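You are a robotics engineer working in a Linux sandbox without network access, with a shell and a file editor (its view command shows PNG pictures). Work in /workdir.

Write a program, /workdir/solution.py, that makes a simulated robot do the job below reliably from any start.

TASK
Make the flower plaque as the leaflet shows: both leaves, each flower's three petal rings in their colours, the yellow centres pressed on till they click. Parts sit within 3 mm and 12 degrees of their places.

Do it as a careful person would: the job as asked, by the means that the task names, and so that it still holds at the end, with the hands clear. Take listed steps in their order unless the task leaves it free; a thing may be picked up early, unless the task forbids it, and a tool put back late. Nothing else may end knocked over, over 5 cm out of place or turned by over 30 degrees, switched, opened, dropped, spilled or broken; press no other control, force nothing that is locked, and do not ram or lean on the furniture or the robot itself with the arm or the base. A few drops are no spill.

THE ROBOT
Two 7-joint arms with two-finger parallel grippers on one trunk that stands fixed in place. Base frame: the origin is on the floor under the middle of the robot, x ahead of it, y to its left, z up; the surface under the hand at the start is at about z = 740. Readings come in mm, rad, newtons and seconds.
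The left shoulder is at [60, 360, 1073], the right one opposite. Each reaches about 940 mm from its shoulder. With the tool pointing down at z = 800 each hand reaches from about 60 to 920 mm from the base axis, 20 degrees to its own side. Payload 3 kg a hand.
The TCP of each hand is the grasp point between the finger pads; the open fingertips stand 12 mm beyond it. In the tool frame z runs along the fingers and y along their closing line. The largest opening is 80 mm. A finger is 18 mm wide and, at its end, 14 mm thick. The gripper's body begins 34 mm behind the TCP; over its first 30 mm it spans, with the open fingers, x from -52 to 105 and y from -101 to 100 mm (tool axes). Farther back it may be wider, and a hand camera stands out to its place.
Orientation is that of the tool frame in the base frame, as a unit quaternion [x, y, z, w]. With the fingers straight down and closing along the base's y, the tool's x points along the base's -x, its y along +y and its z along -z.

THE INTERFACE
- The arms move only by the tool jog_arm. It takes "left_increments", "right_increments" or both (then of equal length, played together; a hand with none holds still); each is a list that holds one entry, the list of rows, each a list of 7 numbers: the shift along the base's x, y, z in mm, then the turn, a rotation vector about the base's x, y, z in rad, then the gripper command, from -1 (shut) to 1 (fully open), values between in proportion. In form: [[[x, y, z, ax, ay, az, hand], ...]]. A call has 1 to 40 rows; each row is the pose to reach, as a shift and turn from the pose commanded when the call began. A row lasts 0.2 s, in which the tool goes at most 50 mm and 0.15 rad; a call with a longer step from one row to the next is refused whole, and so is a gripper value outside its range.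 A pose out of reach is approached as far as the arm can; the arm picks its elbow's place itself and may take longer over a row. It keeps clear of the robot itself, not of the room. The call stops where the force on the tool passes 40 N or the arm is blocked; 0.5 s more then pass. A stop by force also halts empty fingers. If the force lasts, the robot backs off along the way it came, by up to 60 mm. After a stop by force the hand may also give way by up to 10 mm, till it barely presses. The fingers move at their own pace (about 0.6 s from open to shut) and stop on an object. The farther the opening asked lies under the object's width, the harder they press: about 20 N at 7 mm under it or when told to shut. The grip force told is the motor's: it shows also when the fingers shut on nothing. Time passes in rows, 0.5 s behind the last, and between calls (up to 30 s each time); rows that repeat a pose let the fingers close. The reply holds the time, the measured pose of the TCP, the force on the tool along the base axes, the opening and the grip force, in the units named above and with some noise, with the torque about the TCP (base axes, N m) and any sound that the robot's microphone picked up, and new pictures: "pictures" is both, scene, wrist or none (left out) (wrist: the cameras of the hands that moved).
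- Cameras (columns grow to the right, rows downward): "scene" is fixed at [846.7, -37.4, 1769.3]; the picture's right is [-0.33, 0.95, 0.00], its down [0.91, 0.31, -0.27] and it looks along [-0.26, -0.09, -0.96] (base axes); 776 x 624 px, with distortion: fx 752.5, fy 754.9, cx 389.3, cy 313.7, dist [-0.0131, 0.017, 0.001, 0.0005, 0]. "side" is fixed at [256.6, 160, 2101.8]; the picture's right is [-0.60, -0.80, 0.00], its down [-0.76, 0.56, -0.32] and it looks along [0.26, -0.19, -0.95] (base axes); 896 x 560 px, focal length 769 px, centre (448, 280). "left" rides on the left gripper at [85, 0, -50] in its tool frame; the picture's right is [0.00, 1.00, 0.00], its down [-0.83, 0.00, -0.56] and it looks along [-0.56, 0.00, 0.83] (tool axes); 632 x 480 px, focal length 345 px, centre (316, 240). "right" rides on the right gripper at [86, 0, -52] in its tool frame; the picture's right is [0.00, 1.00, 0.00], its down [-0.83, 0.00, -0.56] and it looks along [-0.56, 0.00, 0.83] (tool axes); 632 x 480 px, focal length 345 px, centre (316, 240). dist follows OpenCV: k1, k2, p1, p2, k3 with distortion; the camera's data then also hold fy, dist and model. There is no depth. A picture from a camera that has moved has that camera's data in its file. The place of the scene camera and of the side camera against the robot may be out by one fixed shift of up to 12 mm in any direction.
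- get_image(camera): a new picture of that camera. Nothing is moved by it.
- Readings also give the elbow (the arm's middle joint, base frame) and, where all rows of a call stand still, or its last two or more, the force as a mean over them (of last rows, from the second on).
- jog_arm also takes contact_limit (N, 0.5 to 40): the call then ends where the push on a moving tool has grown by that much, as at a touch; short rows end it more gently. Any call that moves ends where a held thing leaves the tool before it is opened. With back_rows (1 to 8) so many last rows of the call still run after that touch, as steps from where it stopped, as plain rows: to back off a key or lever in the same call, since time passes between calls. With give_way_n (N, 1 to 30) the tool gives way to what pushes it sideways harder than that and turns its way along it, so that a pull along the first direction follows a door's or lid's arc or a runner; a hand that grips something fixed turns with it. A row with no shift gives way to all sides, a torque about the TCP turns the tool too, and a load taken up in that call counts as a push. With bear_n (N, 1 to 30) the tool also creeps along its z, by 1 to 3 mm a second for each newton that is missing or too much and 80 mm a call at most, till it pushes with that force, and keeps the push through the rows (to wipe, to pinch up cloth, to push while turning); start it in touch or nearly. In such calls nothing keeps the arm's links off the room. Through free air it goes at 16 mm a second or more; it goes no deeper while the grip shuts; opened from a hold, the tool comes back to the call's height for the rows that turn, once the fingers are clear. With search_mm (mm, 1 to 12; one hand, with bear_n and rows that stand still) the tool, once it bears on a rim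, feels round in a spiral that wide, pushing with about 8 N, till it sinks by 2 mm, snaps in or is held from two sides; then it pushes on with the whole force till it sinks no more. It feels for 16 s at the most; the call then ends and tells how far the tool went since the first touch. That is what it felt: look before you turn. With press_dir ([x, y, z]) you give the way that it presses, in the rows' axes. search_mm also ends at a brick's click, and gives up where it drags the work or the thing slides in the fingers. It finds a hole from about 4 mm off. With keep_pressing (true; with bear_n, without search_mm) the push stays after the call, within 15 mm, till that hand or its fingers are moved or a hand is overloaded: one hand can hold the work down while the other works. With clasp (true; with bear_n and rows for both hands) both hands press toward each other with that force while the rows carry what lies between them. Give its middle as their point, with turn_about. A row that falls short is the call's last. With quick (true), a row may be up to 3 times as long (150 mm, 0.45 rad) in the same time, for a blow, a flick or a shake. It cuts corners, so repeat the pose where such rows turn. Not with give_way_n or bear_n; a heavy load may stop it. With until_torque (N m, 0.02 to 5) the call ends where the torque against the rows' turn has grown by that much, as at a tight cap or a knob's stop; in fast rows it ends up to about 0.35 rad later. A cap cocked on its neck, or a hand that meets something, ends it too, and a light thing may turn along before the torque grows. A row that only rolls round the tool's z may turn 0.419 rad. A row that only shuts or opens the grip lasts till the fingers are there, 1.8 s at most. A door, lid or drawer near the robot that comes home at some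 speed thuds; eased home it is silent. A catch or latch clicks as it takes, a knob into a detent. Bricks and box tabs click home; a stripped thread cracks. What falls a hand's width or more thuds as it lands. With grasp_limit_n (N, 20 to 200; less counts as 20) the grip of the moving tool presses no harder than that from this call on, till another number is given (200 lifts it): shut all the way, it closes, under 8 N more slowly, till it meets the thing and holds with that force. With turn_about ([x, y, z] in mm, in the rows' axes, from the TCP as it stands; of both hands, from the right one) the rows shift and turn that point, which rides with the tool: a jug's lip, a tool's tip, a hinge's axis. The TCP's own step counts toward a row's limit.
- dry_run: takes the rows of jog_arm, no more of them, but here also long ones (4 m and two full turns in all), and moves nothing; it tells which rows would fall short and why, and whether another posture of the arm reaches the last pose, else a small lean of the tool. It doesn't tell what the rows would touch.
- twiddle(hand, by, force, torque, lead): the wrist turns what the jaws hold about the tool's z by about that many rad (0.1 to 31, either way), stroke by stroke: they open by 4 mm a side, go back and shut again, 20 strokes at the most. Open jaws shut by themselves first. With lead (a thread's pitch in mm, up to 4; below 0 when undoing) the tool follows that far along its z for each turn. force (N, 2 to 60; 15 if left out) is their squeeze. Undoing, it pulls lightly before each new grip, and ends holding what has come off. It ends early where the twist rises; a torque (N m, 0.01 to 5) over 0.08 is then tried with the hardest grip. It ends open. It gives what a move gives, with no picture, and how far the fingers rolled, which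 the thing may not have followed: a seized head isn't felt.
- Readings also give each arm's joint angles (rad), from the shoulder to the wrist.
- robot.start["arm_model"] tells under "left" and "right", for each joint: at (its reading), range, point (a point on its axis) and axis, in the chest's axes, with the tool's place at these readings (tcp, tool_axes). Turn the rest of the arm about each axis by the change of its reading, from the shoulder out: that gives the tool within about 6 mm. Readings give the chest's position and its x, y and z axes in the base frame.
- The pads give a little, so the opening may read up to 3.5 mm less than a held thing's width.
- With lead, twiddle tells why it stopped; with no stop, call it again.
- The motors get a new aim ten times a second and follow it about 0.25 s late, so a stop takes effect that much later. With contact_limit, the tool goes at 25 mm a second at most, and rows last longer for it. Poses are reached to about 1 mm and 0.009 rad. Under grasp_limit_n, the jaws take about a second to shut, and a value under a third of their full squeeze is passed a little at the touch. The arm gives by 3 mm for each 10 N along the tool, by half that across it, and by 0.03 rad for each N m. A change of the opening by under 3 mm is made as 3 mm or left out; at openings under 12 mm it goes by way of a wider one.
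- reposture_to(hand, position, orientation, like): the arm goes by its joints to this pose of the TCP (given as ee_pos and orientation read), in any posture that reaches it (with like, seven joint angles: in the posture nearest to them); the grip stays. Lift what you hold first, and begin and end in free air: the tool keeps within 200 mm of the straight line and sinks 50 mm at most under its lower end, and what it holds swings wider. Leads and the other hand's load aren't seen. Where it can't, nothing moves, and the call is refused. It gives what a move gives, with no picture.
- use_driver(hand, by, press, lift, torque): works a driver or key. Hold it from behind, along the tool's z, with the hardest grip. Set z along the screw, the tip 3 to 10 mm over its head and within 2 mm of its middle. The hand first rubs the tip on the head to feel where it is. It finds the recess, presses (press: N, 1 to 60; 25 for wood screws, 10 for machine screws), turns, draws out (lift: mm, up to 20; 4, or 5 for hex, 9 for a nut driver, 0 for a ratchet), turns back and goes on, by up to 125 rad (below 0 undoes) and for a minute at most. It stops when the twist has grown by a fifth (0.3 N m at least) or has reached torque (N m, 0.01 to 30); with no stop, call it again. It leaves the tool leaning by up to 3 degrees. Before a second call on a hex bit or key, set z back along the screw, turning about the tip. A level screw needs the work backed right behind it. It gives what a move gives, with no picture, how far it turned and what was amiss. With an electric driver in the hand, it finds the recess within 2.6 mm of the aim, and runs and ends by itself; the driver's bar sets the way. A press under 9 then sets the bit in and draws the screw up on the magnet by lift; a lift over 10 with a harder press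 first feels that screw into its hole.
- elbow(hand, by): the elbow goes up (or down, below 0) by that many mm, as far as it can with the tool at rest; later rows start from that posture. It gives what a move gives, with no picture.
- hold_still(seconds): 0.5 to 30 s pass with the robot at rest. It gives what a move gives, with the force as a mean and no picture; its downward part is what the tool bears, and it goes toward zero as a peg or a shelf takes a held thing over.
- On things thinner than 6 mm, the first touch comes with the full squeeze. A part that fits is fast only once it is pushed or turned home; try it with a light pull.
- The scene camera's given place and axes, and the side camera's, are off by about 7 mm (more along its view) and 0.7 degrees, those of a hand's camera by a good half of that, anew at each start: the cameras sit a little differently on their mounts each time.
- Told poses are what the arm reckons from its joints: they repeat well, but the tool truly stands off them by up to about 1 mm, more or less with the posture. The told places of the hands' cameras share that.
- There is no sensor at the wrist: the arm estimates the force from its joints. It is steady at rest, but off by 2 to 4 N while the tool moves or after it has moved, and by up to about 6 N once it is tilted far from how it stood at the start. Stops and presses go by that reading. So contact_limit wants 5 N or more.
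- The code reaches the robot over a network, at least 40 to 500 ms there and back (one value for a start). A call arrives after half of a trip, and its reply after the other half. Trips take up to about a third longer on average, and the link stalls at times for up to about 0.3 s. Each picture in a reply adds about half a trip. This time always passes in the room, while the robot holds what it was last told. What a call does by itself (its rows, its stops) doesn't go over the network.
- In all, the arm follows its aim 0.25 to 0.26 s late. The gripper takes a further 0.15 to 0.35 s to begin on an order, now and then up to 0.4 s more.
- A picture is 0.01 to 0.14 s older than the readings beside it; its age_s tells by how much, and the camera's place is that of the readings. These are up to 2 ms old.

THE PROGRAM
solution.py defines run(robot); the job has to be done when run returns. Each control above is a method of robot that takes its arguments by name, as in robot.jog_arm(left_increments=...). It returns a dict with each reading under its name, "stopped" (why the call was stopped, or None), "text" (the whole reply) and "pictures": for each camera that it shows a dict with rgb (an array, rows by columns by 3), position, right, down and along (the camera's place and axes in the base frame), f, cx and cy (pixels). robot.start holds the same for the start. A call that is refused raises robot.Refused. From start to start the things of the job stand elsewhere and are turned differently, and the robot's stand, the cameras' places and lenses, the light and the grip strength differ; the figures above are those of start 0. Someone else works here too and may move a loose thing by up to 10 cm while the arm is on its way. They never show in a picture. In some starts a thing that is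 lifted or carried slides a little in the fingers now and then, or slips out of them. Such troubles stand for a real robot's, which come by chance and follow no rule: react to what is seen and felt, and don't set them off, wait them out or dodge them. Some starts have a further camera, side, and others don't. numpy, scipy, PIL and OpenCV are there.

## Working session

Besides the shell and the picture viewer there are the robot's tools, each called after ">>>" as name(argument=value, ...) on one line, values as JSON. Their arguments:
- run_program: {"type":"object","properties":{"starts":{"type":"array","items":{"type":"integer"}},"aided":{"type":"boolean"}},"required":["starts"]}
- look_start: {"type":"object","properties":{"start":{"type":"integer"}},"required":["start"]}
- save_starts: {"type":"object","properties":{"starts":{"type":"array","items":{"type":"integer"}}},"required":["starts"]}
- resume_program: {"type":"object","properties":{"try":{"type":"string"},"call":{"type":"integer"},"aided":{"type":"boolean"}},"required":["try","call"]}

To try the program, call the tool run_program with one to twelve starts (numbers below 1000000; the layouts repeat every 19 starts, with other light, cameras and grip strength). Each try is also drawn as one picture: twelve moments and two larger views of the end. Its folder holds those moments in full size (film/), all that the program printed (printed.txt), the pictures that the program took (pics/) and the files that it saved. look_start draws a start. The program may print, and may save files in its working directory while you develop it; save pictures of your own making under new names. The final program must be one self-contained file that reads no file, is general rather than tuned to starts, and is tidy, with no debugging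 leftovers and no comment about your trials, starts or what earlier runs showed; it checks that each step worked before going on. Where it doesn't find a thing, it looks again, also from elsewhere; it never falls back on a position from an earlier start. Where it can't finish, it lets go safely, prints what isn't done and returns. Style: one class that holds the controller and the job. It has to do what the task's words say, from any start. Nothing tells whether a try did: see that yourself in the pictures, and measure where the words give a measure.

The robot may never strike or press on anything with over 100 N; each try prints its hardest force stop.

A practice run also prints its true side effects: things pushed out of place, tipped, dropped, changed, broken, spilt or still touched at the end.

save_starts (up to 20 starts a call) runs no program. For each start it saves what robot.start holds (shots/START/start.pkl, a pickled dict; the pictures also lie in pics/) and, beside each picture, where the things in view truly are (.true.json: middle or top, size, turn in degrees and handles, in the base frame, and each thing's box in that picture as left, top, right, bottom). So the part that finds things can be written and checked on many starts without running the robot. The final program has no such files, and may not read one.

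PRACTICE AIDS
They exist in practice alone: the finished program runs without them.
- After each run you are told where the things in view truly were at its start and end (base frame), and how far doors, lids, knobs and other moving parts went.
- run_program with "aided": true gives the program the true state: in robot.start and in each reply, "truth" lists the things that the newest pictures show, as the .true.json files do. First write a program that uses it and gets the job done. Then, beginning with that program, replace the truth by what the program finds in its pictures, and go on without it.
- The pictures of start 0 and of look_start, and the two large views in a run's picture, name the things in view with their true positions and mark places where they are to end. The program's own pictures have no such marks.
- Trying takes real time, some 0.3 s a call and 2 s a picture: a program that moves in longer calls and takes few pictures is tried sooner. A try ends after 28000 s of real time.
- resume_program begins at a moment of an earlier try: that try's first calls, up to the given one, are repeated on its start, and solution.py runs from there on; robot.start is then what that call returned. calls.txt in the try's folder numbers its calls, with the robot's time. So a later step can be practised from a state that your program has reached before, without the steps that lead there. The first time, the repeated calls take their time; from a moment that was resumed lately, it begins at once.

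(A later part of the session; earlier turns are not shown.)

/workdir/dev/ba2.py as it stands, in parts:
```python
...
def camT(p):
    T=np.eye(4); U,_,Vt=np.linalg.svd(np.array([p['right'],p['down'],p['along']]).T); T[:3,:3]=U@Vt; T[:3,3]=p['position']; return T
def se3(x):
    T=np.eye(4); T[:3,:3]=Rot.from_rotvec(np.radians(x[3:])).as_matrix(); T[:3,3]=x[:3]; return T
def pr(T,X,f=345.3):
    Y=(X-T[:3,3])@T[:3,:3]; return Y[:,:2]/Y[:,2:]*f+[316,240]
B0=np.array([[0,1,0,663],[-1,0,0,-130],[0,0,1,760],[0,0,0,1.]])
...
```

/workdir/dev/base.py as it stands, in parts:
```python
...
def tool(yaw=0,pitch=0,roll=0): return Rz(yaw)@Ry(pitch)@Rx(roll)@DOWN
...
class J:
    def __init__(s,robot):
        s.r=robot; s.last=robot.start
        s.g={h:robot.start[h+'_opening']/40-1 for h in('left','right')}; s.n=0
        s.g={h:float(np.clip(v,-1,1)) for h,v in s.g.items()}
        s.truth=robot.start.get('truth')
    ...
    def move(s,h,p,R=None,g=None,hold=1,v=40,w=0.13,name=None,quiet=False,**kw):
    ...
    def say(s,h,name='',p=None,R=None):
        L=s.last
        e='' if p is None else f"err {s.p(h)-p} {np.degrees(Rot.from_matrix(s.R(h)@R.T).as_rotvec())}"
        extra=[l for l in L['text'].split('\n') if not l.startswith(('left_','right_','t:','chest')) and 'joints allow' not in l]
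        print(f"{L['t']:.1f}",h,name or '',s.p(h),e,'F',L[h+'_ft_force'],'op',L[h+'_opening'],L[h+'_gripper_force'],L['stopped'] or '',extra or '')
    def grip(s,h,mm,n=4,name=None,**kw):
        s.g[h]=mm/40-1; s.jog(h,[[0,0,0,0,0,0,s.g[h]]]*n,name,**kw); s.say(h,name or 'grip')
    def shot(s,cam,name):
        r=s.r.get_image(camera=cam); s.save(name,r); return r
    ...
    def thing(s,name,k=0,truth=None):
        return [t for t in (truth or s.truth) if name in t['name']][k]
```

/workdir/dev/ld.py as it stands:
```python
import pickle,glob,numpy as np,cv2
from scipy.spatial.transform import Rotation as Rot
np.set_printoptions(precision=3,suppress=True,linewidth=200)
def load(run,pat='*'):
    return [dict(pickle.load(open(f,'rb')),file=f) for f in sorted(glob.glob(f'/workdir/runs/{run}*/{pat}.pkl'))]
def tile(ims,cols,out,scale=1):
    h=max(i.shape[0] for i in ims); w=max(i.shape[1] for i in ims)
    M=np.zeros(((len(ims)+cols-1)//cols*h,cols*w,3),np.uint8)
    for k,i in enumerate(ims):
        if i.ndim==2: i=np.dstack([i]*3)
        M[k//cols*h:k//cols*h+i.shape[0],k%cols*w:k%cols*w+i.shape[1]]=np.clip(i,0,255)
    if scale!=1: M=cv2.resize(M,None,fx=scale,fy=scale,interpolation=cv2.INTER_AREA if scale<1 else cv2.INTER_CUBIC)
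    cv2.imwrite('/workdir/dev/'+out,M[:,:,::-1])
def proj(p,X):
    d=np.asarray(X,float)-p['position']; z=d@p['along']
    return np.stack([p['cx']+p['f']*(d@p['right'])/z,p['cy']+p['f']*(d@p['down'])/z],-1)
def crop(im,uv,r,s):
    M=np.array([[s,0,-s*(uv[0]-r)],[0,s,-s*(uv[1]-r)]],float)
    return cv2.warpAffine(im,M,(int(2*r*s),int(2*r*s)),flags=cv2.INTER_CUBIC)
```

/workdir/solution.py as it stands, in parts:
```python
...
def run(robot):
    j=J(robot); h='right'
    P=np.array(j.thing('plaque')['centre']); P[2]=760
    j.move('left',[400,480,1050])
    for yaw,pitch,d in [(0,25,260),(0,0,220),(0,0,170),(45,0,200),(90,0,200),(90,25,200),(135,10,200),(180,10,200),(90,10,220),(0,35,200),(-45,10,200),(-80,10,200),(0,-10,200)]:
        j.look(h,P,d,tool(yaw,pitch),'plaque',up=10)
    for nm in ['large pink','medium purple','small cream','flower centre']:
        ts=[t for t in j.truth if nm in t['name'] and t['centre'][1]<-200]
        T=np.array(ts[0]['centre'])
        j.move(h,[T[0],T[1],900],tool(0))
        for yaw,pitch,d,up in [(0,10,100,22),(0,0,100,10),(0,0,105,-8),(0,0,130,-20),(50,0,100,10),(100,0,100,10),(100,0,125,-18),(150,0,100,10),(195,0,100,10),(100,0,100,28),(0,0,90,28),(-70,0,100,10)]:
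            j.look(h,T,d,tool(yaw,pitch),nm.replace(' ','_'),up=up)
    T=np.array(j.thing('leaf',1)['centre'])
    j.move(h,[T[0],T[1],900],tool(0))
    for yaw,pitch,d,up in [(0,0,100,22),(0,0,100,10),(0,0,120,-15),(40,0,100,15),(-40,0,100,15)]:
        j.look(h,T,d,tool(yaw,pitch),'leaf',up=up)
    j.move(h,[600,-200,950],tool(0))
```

```bash
cd /workdir/dev; cat > cal0.py <<'E'
from ba2 import *
CAM=np.array([86,0,-51.]); CR=Rot.from_rotvec([-26.8,-26.82,87.15],degrees=True).as_matrix()
def told(d,h='right'):
    T=camT(d['pictures'][h]); T[:3,3]=d['readings'][h+'_ee_pos']+T[:3,:3]@CR.T@CAM; return T
Mfit,Cf=pickle.load(open('ba.pkl','rb'))
A=[told(d) for d in D]
def r2(x,raw=False):
    o=[]
    for a,c in zip(A,Cf):
        m=B0@se3(x[:6])@c; t=a@se3(x[6:12])
        o.append(np.r_[m[:3,3]-t[:3,3],Rot.from_matrix(m[:3,:3]@t[:3,:3].T).as_rotvec(degrees=True)*(1 if raw else 3)])
    return np.array(o) if raw else np.ravel(o)
q=least_squares(r2,np.zeros(12)); X=se3(q.x[6:])
def pose(d): return told(d)@X
def rectw(T,rgb,c,z,ru,rv,s,ang=0):
    U,W=np.meshgrid(np.arange(-ru,ru,1/s),-np.arange(-rv,rv,1/s)); a=np.radians(ang)
    uv=pr(T,np.c_[c[0]+U.ravel()*np.cos(a)-W.ravel()*np.sin(a),c[1]+U.ravel()*np.sin(a)+W.ravel()*np.cos(a),np.full(U.size,z)]).reshape(*U.shape,2).astype(np.float32)
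    return cv2.remap(rgb,uv[...,0],uv[...,1],cv2.INTER_CUBIC)
if __name__=='__main__':
    print(q.x,r2(q.x,True).std(0))
    L=load('004','*leaf')
    ims=[rectw(pose(d),d['pictures']['right']['rgb'],(768,-185),758,40,22,11,-94) for d in L[:4]]
    for im in ims:
        for u in range(-40,41,10): cv2.line(im,(int((u+40)*11),0),(int((u+40)*11),15),(255,0,0))
        cv2.drawMarker(im,(440,242),(255,0,0))
    # leaflet
    p=load('002','lf2')[0]['pictures']['right']['rgb']
    src=np.array([[1313,87],[1250,604],[238,611],[236,94]],float)/6; 
    src=np.array([364.5,344.5])-(src+0.5/6)+0.0
    s=3.3; dst=np.array([[125,56],[125,-56],[-99,-56],[-99,56]])*[s,-s]+[440,242]
    ims.append(cv2.warpPerspective(p,cv2.getPerspectiveTransform(src.astype('f'),dst.astype('f')),(880,484),flags=cv2.INTER_CUBIC))
    im=ims[-1]
    for c in [(-66,-14),(6,18),(80,-14),(-66.5,33.8),(-41.4,27.1),(3.2,-33.8),(29,-30.2)]: cv2.drawMarker(im,(int(c[0]*s+440),int(242-c[1]*s)),(0,255,255),markerSize=6)
    f=im.astype('f')
    for c in [(-66,-14),(6,18),(80,-14)]:
        o=[]
        for rad in (26,20,12.5):
            a=np.radians(np.arange(360)); v=cv2.remap(f,((c[0]+rad*np.cos(a))*s+440).astype('f')[None],(242-(c[1]+rad*np.sin(a))*s).astype('f')[None],cv2.INTER_LINEAR)[0]
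            z=(v*np.exp(6j*a)[:,None]).sum(0); o.append((np.degrees(np.angle(z))/6%30).round(1))
        print(c,o)
    tile(ims,2,'m1.png')
E
python3 cal0.py
```

```text
[-0.184 -0.003  0.44  -0.03  -0.074 -0.019  0.264  0.908 -5.598  0.107  0.329  0.053] [0.126 0.152 0.077 0.029 0.04  0.02 ]
(-66, -14) [array([29.8,  0.7, 30. ]), array([0.3, 0.5, 0.3]), array([0.5, 0. , 0.3])]
(6, 18) [array([10.9, 10.8, 10.9]), array([11.4, 11.3, 11.3]), array([11.3, 11.4, 11.1])]
(80, -14) [array([21.7, 21.6, 22.5]), array([22.2, 23. , 20.7]), array([21.5, 21.8, 21.7])]
```

View /workdir/dev/m1.png

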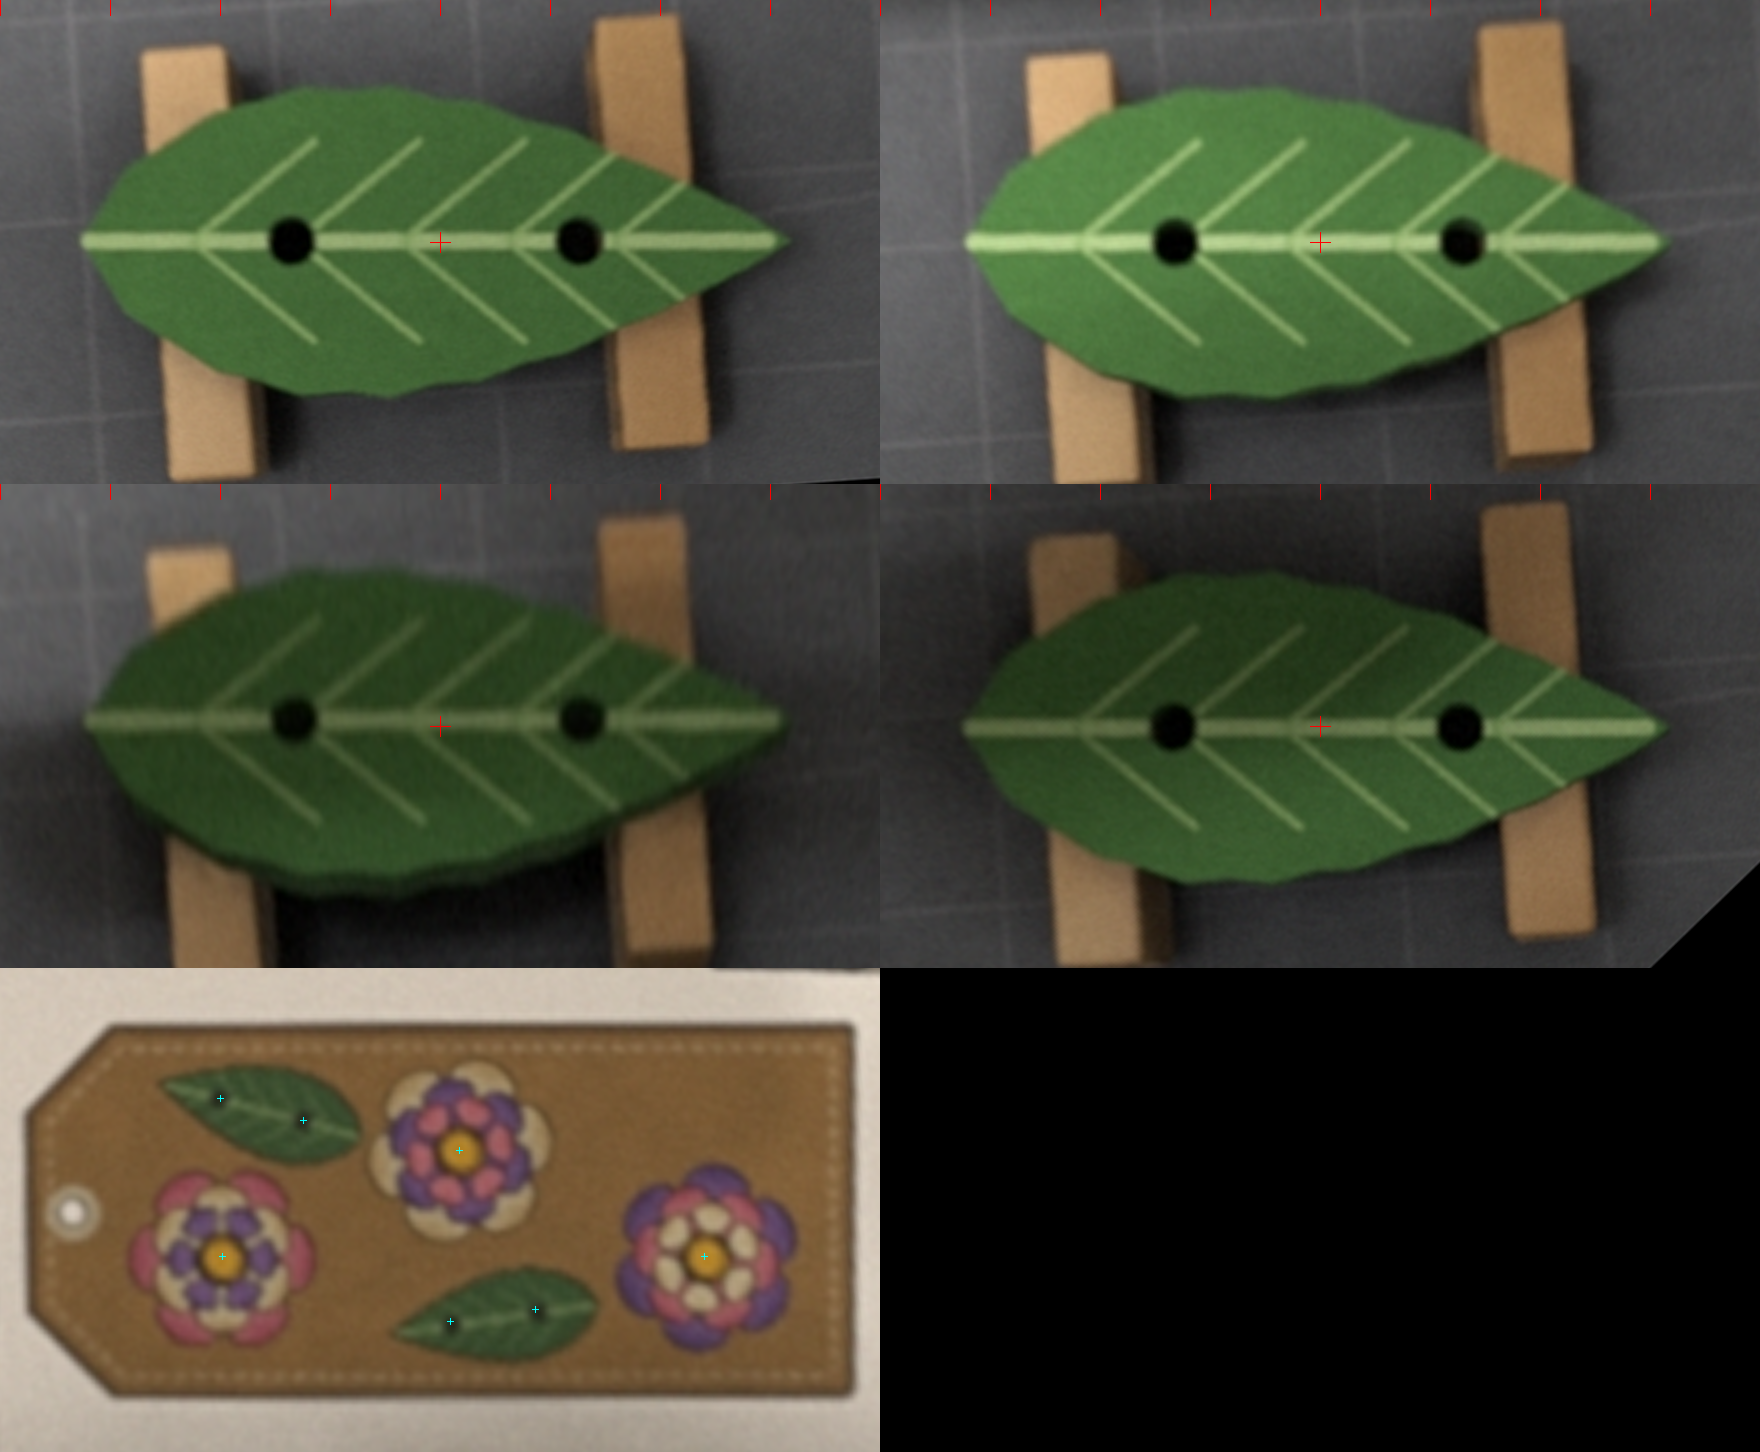

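```bash
cd /workdir; cat > dev/e2.py <<'E'
def run(robot):
    j=J(robot); h='right'
    j.move('left',[480,120,960],tool(-90,-50))
    j.move(h,[480,-70,955],tool(0),g=20); j.shot('left','fing')
    j.move(h,[480,-70,955],tool(90),g=20); j.shot('left','fing')
    j.move(h,[480,-70,955],tool(90),g=0,hold=5,name='shut'); j.shot('left','fing')
    def show(name,yaws=(0,90)):
        j.move(h,j.p(h)+[0,0,40],name=name+'_held')
        p,R=j.p(h),j.R(h)
        for y in yaws:
            j.move(h,[480,-70,965],tool(y),name=name+'_up'); j.shot('left',name+'_side')
            print(j.last['truth'] and [t for t in j.last['truth'] if t['centre'][2]>800])
        j.move(h,p,R); j.move(h,p-[0,0,39.5],v=10); j.grip(h,j.last[h+'_opening']+12,name=name+'_down'); j.move(h,p)
    for nm,dy,zt,w in [('large pink',0,755,52),('large pink',30,755,56),('medium purple',0,754,41),('small cream',0,752,31)]:
        t=j.thing(nm,truth=j.last['truth'] if dy else None); c=t['centre']; yaw=(t['yaw']+dy+30)%60-30
        j.move(h,[c[0],c[1],830],tool(yaw),g=w+14)
        j.move(h,[c[0],c[1],zt+12],tool(yaw),v=15,name='pre')
        j.grip(h,w-4,name='gr'); j.grip(h,w-9,name='gr')
        show(nm.replace(' ','_'))
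    c=[577,-273]
    j.move(h,[*c,830],tool(0),g=30); j.move(h,[*c,756+12],v=15,name='pre'); j.grip(h,0,name='gr'); show('cap')
    j.move(h,[768,-178,830],tool(86),g=42); j.move(h,[768,-178,755.3+12],tool(86),v=15,name='pre'); j.grip(h,24,name='gr'); show('leaf')
    j.move(h,[600,-250,950],tool(0))
E
cat dev/base.py dev/e2.py > solution.py
```

```text
(no output)
```

>>> run_program(starts=[0], aided=true)

```text
start 0: the program ran to its end; ended at 193 s after 84 calls; force stops 0; side effects: none; picture: runs/005_start0/film.png
truly, at the start (base frame, mm): die-cut leaf middle [768.0, -75.0, 757.0], turned -87.0 degrees; die-cut leaf middle [768.0, -185.0, 757.0], turned -94.0 degrees; large pink petal ring middle [676.0, -397.0, 754.0], turned -3.0 degrees; large cream petal ring middle [763.0, 155.0, 754.0], turned -6.0 degrees; large purple petal ring middle [726.0, 41.0, 754.0], turned 172.0 degrees; medium cream petal ring middle [529.0, -85.0, 750.0], turned 110.0 degrees; medium purple petal ring middle [642.0, -322.0, 753.0], turned 55.0 degrees; medium pink petal ring middle [785.0, -396.0, 753.0], turned -58.0 degrees; small purple petal ring middle [814.0, -270.0, 752.0], turned 113.0 degrees; small pink petal ring middle [526.0, 42.0, 746.0], turned 160.0 degrees; small cream petal ring middle [608.0, -402.0, 752.0], turned -4.0 degrees; flower centre middle [577.0, -273.0, 755.0], turned -2.0 degrees; flower centre middle [547.0, 166.0, 755.0], turned -32.0 degrees; flower centre middle [619.0, 75.0, 755.0], turned -161.0 degrees; tag-shaped plaque middle [663.0, -130.0, 765.0], turned -90.0 degrees; flower project board middle [675.0, -130.0, 748.0], turned -90.0 degrees
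truly, at the end (base frame, mm): die-cut leaf middle [768.0, -75.0, 757.0], turned -87.0 degrees; die-cut leaf middle [768.0, -185.0, 757.0], turned -94.0 degrees; large pink petal ring middle [677.0, -395.0, 754.0], turned -2.0 degrees; large cream petal ring middle [763.0, 155.0, 754.0], turned -6.0 degrees; large purple petal ring middle [726.0, 41.0, 754.0], turned 172.0 degrees; medium cream petal ring middle [529.0, -85.0, 750.0], turned 110.0 degrees; medium purple petal ring middle [643.0, -323.0, 753.0], turned 55.0 degrees; medium pink petal ring middle [785.0, -396.0, 753.0], turned -58.0 degrees; small purple petal ring middle [814.0, -270.0, 752.0], turned 113.0 degrees; small pink petal ring middle [526.0, 42.0, 746.0], turned 160.0 degrees; small cream petal ring middle [608.0, -402.0, 752.0], turned -4.0 degrees; flower centre middle [577.0, -272.0, 755.0], turned -2.0 degrees; flower centre middle [547.0, 166.0, 755.0], turned -32.0 degrees; flower centre middle [619.0, 75.0, 755.0], turned -161.0 degrees; tag-shaped plaque middle [663.0, -130.0, 765.0], turned -90.0 degrees; flower project board middle [675.0, -130.0, 748.0], turned -90.0 degrees
 [0.0, -0.6, 0.1] op 12.8 20.3  
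142.6 right cap_held [ 578.  -272.8  807.9] err [-0.1  0.1 -0.3] [-0.   -0.   -0.11] F [0.4, -0.9, -0.4] op 12.8 20.3  
145.5 right cap_up [479.6 -69.8 965.3] err [-0.4  0.2  0.3] [0.11 0.   0.  ] F [0.1, -0.7, -0.2] op 12.8 20.6  
[{'name': 'flower centre', 'centre': [479.0, -70.0, 953.0], 'size': [14.0, 14.0, 15.0], 'yaw': -2.0, 'tilt': 0, 'foot_top_z': [945.0, 960.0]}]
150.3 right cap_up [479.8 -70.1 964.7] err [-0.2 -0.1 -0.3] [ 0.16 -0.   -0.4 ] F [-1.0, -0.7, -0.4] op 12.8 19.3  
[{'name': 'flower centre', 'centre': [480.0, -71.0, 952.0], 'size': [14.0, 14.0, 15.0], 'yaw': 87.0, 'tilt': 0, 'foot_top_z': [945.0, 959.0]}]
154.8 right  [ 578.  -273.3  807.9] err [ 0.  -0.5  0. ] [-0.11 -0.11  0.34] F [0.0, -0.9, -1.0] op 12.8 19.5  
156.8 right  [ 578.1 -272.2  768.8] err [0.1 0.6 0.4] [0.   0.   0.11] F [0.9, -0.4, 0.8] op 12.8 20.0  
159.0 right cap_down [ 578.2 -272.5  768.6]  F [0.7, -0.2, 0.8] op 24.8 0.0  
160.7 right  [ 577.8 -272.8  808.2] err [-0.2  0.   0.3] [-0.    0.11 -0.11] F [1.2, 0.4, -0.8] op 24.8 0.0  
164.3 right  [ 768.1 -177.8  829.8] err [ 0.1  0.2 -0.2] [-0.08  0.08  0.11] F [0.9, 0.5, -0.5] op 42.0 0.0  
166.5 right pre [ 768.2 -178.3  767.6] err [ 0.2 -0.3  0.3] [-0.08  0.08  0.03] F [0.1, -0.8, -0.4] op 42.0 0.1  
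169.0 right gr [ 768.1 -178.2  767.6]  F [0.1, -0.8, -0.6] op 27.2 9.7  
170.7 right leaf_held [ 768.6 -177.9  807.7] err [0.5 0.3 0.1] [-0.08 -0.08  0.  ] F [0.8, -0.1, -0.7] op 27.2 9.4  
174.5 right leaf_up [479.5 -70.5 964.1] err [-0.5 -0.5 -0.9] [-0.23 -0.23 -0.23] F [1.1, -0.7, 1.0] op 27.2 10.0  
[{'name': 'die-cut leaf', 'centre': [473.0, -70.0, 954.0], 'size': [64.0, 28.0, 2.0], 'yaw': 180.0, 'tilt': 1, 'foot_top_z': [953.0, 956.0]}]
179.4 right leaf_up [480.1 -69.9 964.9] err [ 0.1  0.1 -0.1] [-0.08  0.57 -0.08] F [0.6, 0.0, 0.0] op 27.2 10.3  
[{'name': 'die-cut leaf', 'centre': [480.0, -76.0, 955.0], 'size': [64.0, 28.0, 2.0], 'yaw': -90.0, 'tilt': 2, 'foot_top_z': [954.0, 957.0]}]
183.4 right  [ 768.4 -177.6  807.3] err [-0.2  0.3 -0.4] [ 0.07 -0.41  0.25] F [0.1, -1.9, -0.3] op 27.2 9.8  
185.4 right  [ 768.7 -178.4  769.1] err [ 0.1 -0.5  0.9] [0. 0. 0.] F [-0.6, -0.4, 0.7] op 27.2 9.7  
187.4 right leaf_down [ 768.7 -178.3  769.1]  F [-0.7, -0.4, 0.7] op 39.2 0.1  
189.0 right  [ 768.5 -177.4  807.7] err [-0.1  0.5  0. ] [0. 0. 0.] F [0.3, -0.2, 0.0] op 39.2 0.0  
192.6 right  [ 600.1 -250.   949.6] err [ 0.1  0.  -0.4] [0.23 0.23 0.11] F [0.7, -0.5, 0.5] op 39.2 0.0
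```

```bash
cd /workdir/dev; grep -E "name|gr |pre" ../runs/005_start0/printed.txt | cut -c1-170 | head -24; python3 - <<'E'
from ld import *
ims=[]
for d in load('005','*fing')+load('005','*side'):
    p=d['pictures']['left']; ims.append(crop(p['rgb'],proj(p,np.array(d['readings']['right_ee_pos'])+[0,0,5]),100,2.3))
tile(ims[:3]+ims[3:][:2]+ims[3:][3:],4,'m1.png')
ims=[d['pictures']['right']['rgb'][240:,140:492] for d in load('005','*held')+load('005','*shut')+load('005','*pre')[:2]]
tile(ims,3,'m2.png',1.6)
E
```

```text
21.2 right pre [ 676.4 -397.   766.9] err [ 0.4  0.  -0.1] [-0.11  0.12  0.02] F [0.4, -0.3, 0.6] op 66.4 0.1  
23.5 right gr [ 676.3 -396.9  767. ]  F [0.4, -0.3, 0.7] op 51.2 9.6  
25.9 right gr [ 676.3 -396.9  767. ]  F [0.4, -0.2, 0.7] op 51.2 19.8  
[{'name': 'large pink petal ring', 'centre': [480.0, -70.0, 952.0], 'size': [56.0, 52.0, 11.0], 'yaw': 0.0, 'tilt': 1, 'foot_top_z': [946.0, 958.0]}]
[{'name': 'large pink petal ring', 'centre': [480.0, -70.0, 951.0], 'size': [56.0, 52.0, 11.0], 'yaw': 90.0, 'tilt': 0, 'foot_top_z': [946.0, 957.0]}]
50.9 right pre [ 675.9 -396.3  767.1] err [-0.1 -0.3  0.1] [0.08 0.14 0.07] F [0.1, -0.1, 0.4] op 70.0 0.1  
53.3 right gr [ 675.6 -396.3  767.2]  F [0.6, -0.1, 0.5] op 55.2 10.1  
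55.6 right gr [ 675.6 -396.3  767.2]  F [0.6, -0.2, 0.5] op 55.2 19.5  
[{'name': 'large pink petal ring', 'centre': [479.0, -70.0, 951.0], 'size': [56.0, 52.0, 11.0], 'yaw': -29.0, 'tilt': 1, 'foot_top_z': [945.0, 957.0]}]
[{'name': 'large pink petal ring', 'centre': [480.0, -70.0, 952.0], 'size': [56.0, 52.0, 11.0], 'yaw': 60.0, 'tilt': 1, 'foot_top_z': [946.0, 958.0]}]
80.0 right pre [ 642.1 -322.1  765.2] err [ 0.1 -0.1 -0.8] [ 0.01  0.23 -0.04] F [-0.2, -1.3, 0.6] op 55.2 0.1  
82.5 right gr [ 642.2 -322.1  765.5]  F [-0.3, -1.2, 0.6] op 40.4 10.0  
84.7 right gr [ 642.2 -322.1  765.5]  F [-0.2, -1.2, 0.7] op 40.0 19.7  
[{'name': 'medium purple petal ring', 'centre': [479.0, -70.0, 953.0], 'size': [44.0, 41.0, 10.0], 'yaw': 60.0, 'tilt': 1, 'foot_top_z': [948.0, 959.0]}]
[{'name': 'medium purple petal ring', 'centre': [480.0, -70.0, 953.0], 'size': [44.0, 41.0, 10.0], 'yaw': 150.0, 'tilt': 1, 'foot_top_z': [947.0, 958.0]}]
109.1 right pre [ 608.3 -402.3  764.1] err [ 0.3 -0.3  0.1] [ 0.23 -0.01 -0.01] F [-0.2, -1.0, 0.7] op 45.2 0.2  
111.6 right gr [ 608.4 -401.9  763.2]  F [-0.1, -0.8, 0.1] op 30.4 9.3  
113.9 right gr [ 608.4 -401.9  763.2]  F [0.0, -0.8, 0.1] op 30.0 19.2  
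[{'name': 'small cream petal ring', 'centre': [479.0, -70.0, 954.0], 'size': [33.0, 31.0, 8.0], 'yaw': 0.0, 'tilt': 1, 'foot_top_z': [950.0, 959.0]}]
[{'name': 'small cream petal ring', 'centre': [480.0, -70.0, 954.0], 'size': [33.0, 31.0, 8.0], 'yaw': 90.0, 'tilt': 1, 'foot_top_z': [949.0, 959.0]}]
138.5 right pre [ 578.1 -273.   768.1] err [1.1 0.  0.1] [0. 0. 0.] F [0.0, -0.6, 0.0] op 30.0 0.1  
141.0 right gr [ 578.1 -272.9  768.2]  F [0.0, -0.6, 0.1] op 12.8 20.3  
[{'name': 'flower centre', 'centre': [479.0, -70.0, 953.0], 'size': [14.0, 14.0, 15.0], 'yaw': -2.0, 'tilt': 0, 'foot_top_z': [945.0, 960.0]}]
[{'name': 'flower centre', 'centre': [480.0, -71.0, 952.0], 'size': [14.0, 14.0, 15.0], 'yaw': 87.0, 'tilt': 0, 'foot_top_z': [945.0, 959.0]}]
```

View /workdir/dev/m1.png

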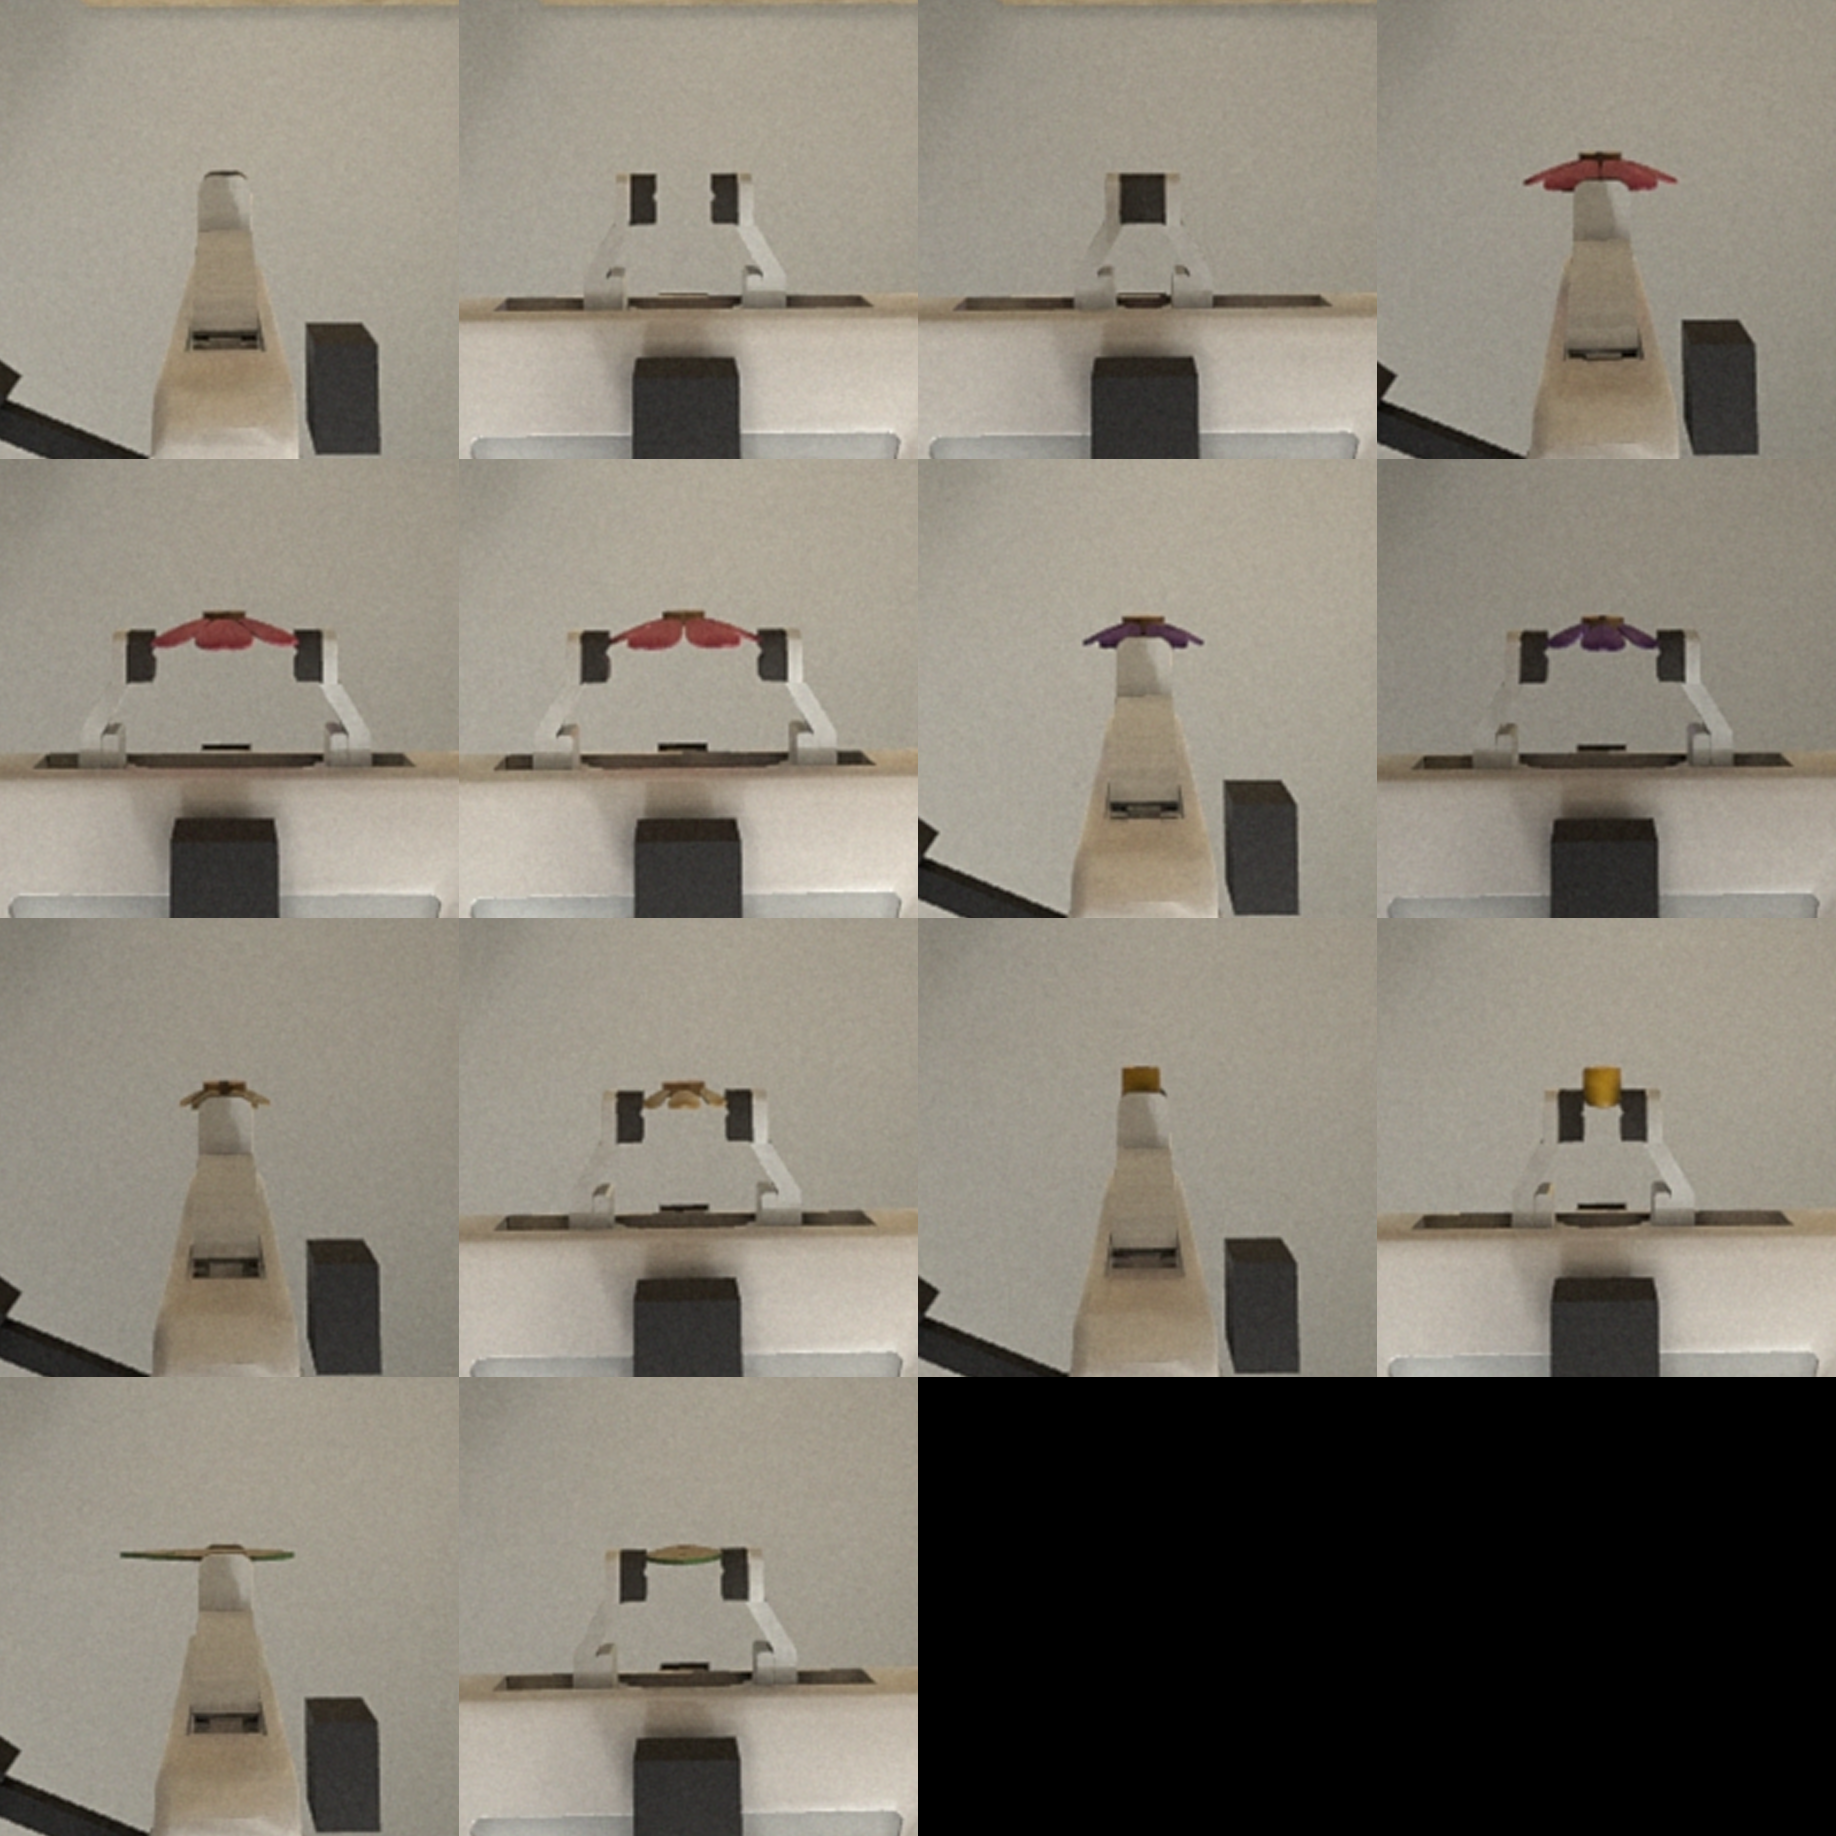

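View /workdir/dev/m2.png

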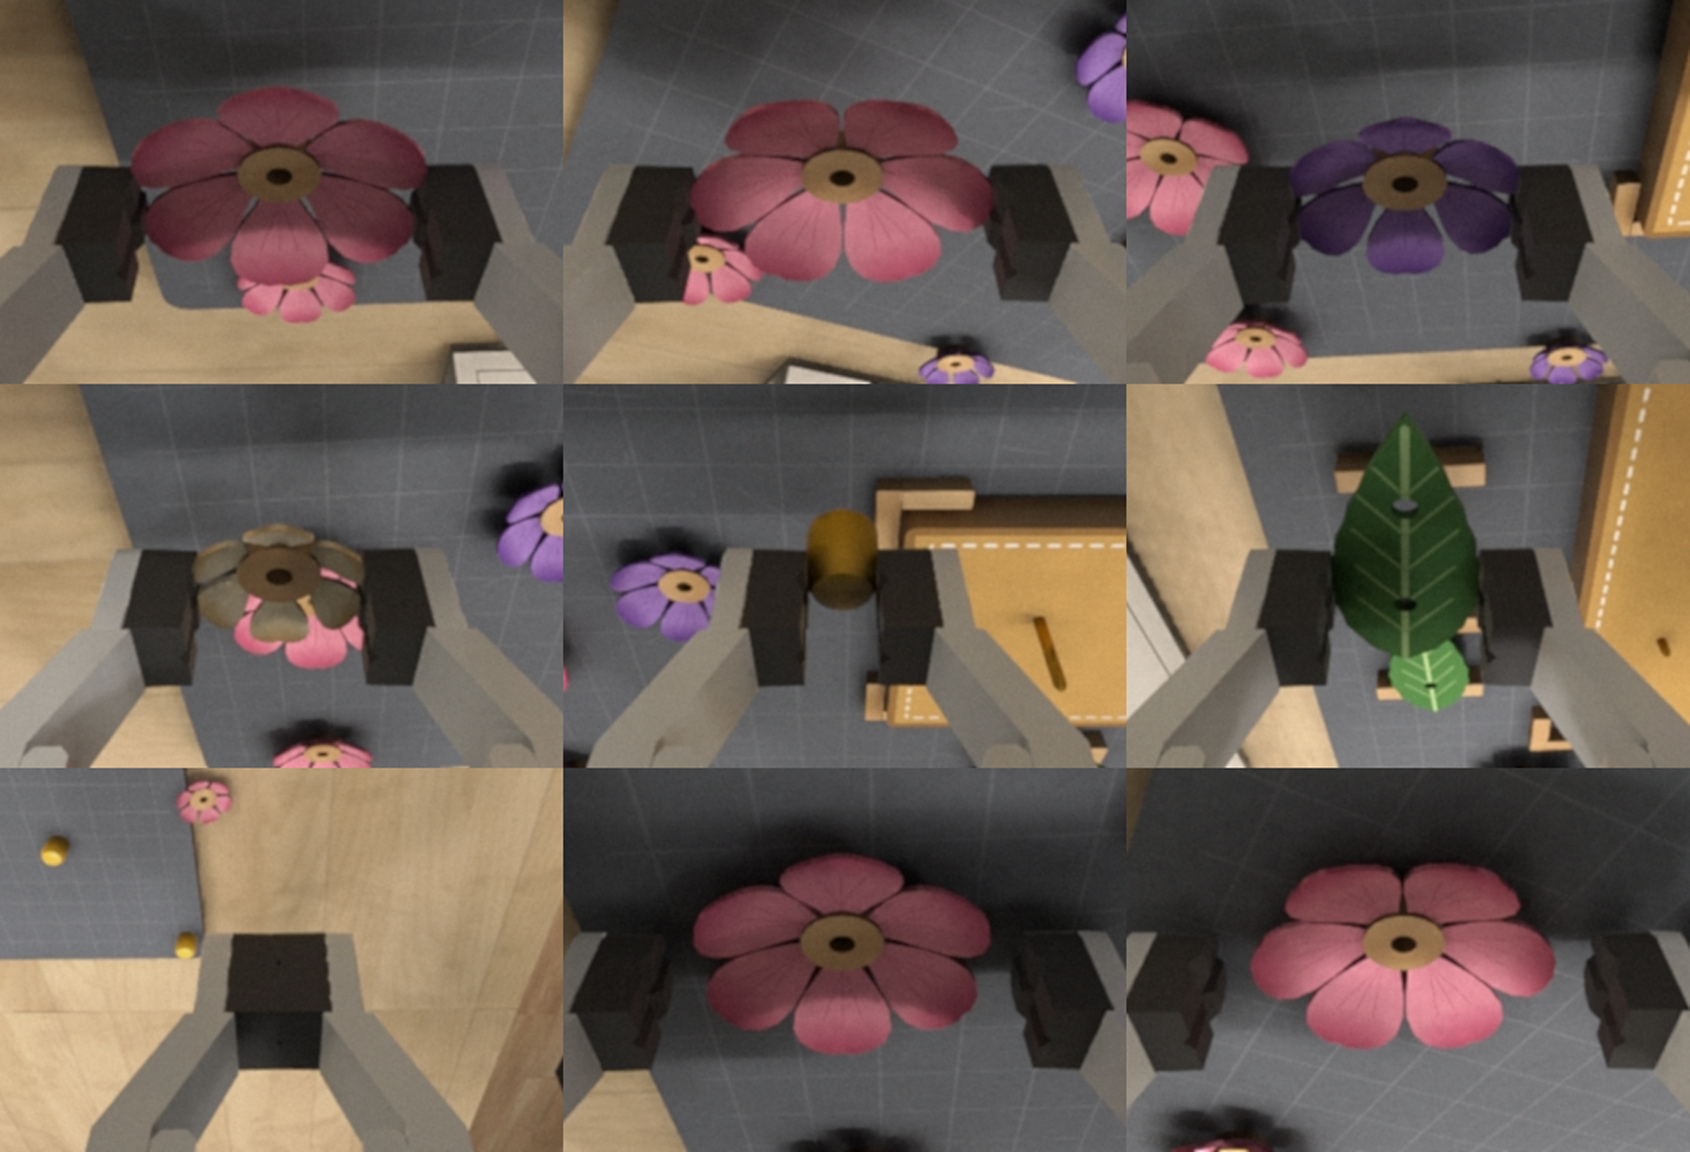

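```bash
cd /workdir; cat >> dev/base.py <<'E'
    def fine(s,h,p,R,tol=0.25,name=None):
        for k in range(5):
            if k and np.linalg.norm((s.p(h)-p)[:2])<tol: break
            s.move(h,p,R,v=25,quiet=True)
        if name: s.shot(h,name)
        s.say(h,f'fine{k}',np.array(p,float),R)
E
cat > dev/e3.py <<'E'
def run(robot):
    j=J(robot); h='right'
    j.move('left',[560,130,850],tool(-70,-25))
    post=np.array([649,-64.])
    for nm,zt,w,seat,ty,offs in [('large pink',755,52,760,30,[(0,0),(0,1),(0,1.6),(0,-1.6),(0,2.4),(0,0)]),('medium purple',754,41,764.5,0,[(0,0)]),('small cream',752,31,769,30,[(0,0)])]:
        t=j.thing(nm); c=t['centre']; yaw=(t['yaw']+30)%60-30
        j.move(h,[c[0],c[1],830],tool(yaw),g=w+14,quiet=True)
        j.fine(h,[c[0],c[1],zt+12],tool(yaw))
        j.grip(h,w-9); dz=j.p(h)[2]-748
        j.move(h,[c[0],c[1],830],quiet=True); j.move(h,[*post,830],tool(ty),quiet=True)
        for o in offs:
            print('offset',o)
            j.fine(h,[*(post+o),785+dz],tool(ty),name='hover')
            j.move(h,[*j.p(h)[:2],seat+2+dz],v=2,contact_limit=5,name='ins'); j.shot('left','insL')
            print('bottom z',j.p(h)[2]-dz,[t for t in j.last['truth'] if nm in t['name']])
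            if o is not offs[-1] or len(offs)>1 and offs.index(o)==0 and not getattr(j,'done0',0): j.move(h,[*j.p(h)[:2],787+dz],v=6,quiet=True); j.done0=1
        j.move(h,[*j.p(h)[:2],seat-3+dz],v=1,contact_limit=5,name='seat');print('bottom z',j.p(h)[2]-dz)
        j.grip(h,w+8); j.move(h,j.p(h)+[30,0,45],name='done',v=20) if 0 else j.move(h,j.p(h)+[0,0,45],name='done'); j.shot('left','doneL')
        print([t for t in j.last['truth'] if nm in t['name']])
    c=[577,-273]
    j.move(h,[*c,830],tool(0),g=30,quiet=True); j.fine(h,[*c,756+12],tool(0)); j.grip(h,0); dz=j.p(h)[2]-748
    j.move(h,[*c,830],quiet=True); j.move(h,[*post,830],tool(0),quiet=True)
    for o in [(0,2.4),(0,1.6),(0,1),(0,0)]:
        print('offset',o)
        j.fine(h,[*(post+o),785+dz],tool(0),name='hover')
        j.move(h,[*j.p(h)[:2],770+dz],v=1.5,contact_limit=5,name='ins'); j.shot('left','insL')
        print('bottom z',j.p(h)[2]-dz)
        if o!=(0,0): j.move(h,[*j.p(h)[:2],787+dz],v=6,quiet=True)
    for k in range(3):
        j.move(h,j.p(h)-[0,0,8],v=0.8,contact_limit=10,name='press'); j.shot('left','pressL')
        print('bottom z',j.p(h)[2]-dz,j.last.keys(),[t for t in j.last['truth'] if 'centre' in t['name'] and t['centre'][2]>760])
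        if j.last['right_ft_force'][2]>22: break
    j.move(h,j.p(h)+[0,0,8],v=2)
    j.grip(h,24); j.move(h,j.p(h)+[0,0,45],name='done'); j.shot('left','doneL')
E
cat dev/base.py dev/e3.py > solution.py
```

```text
(no output)
```

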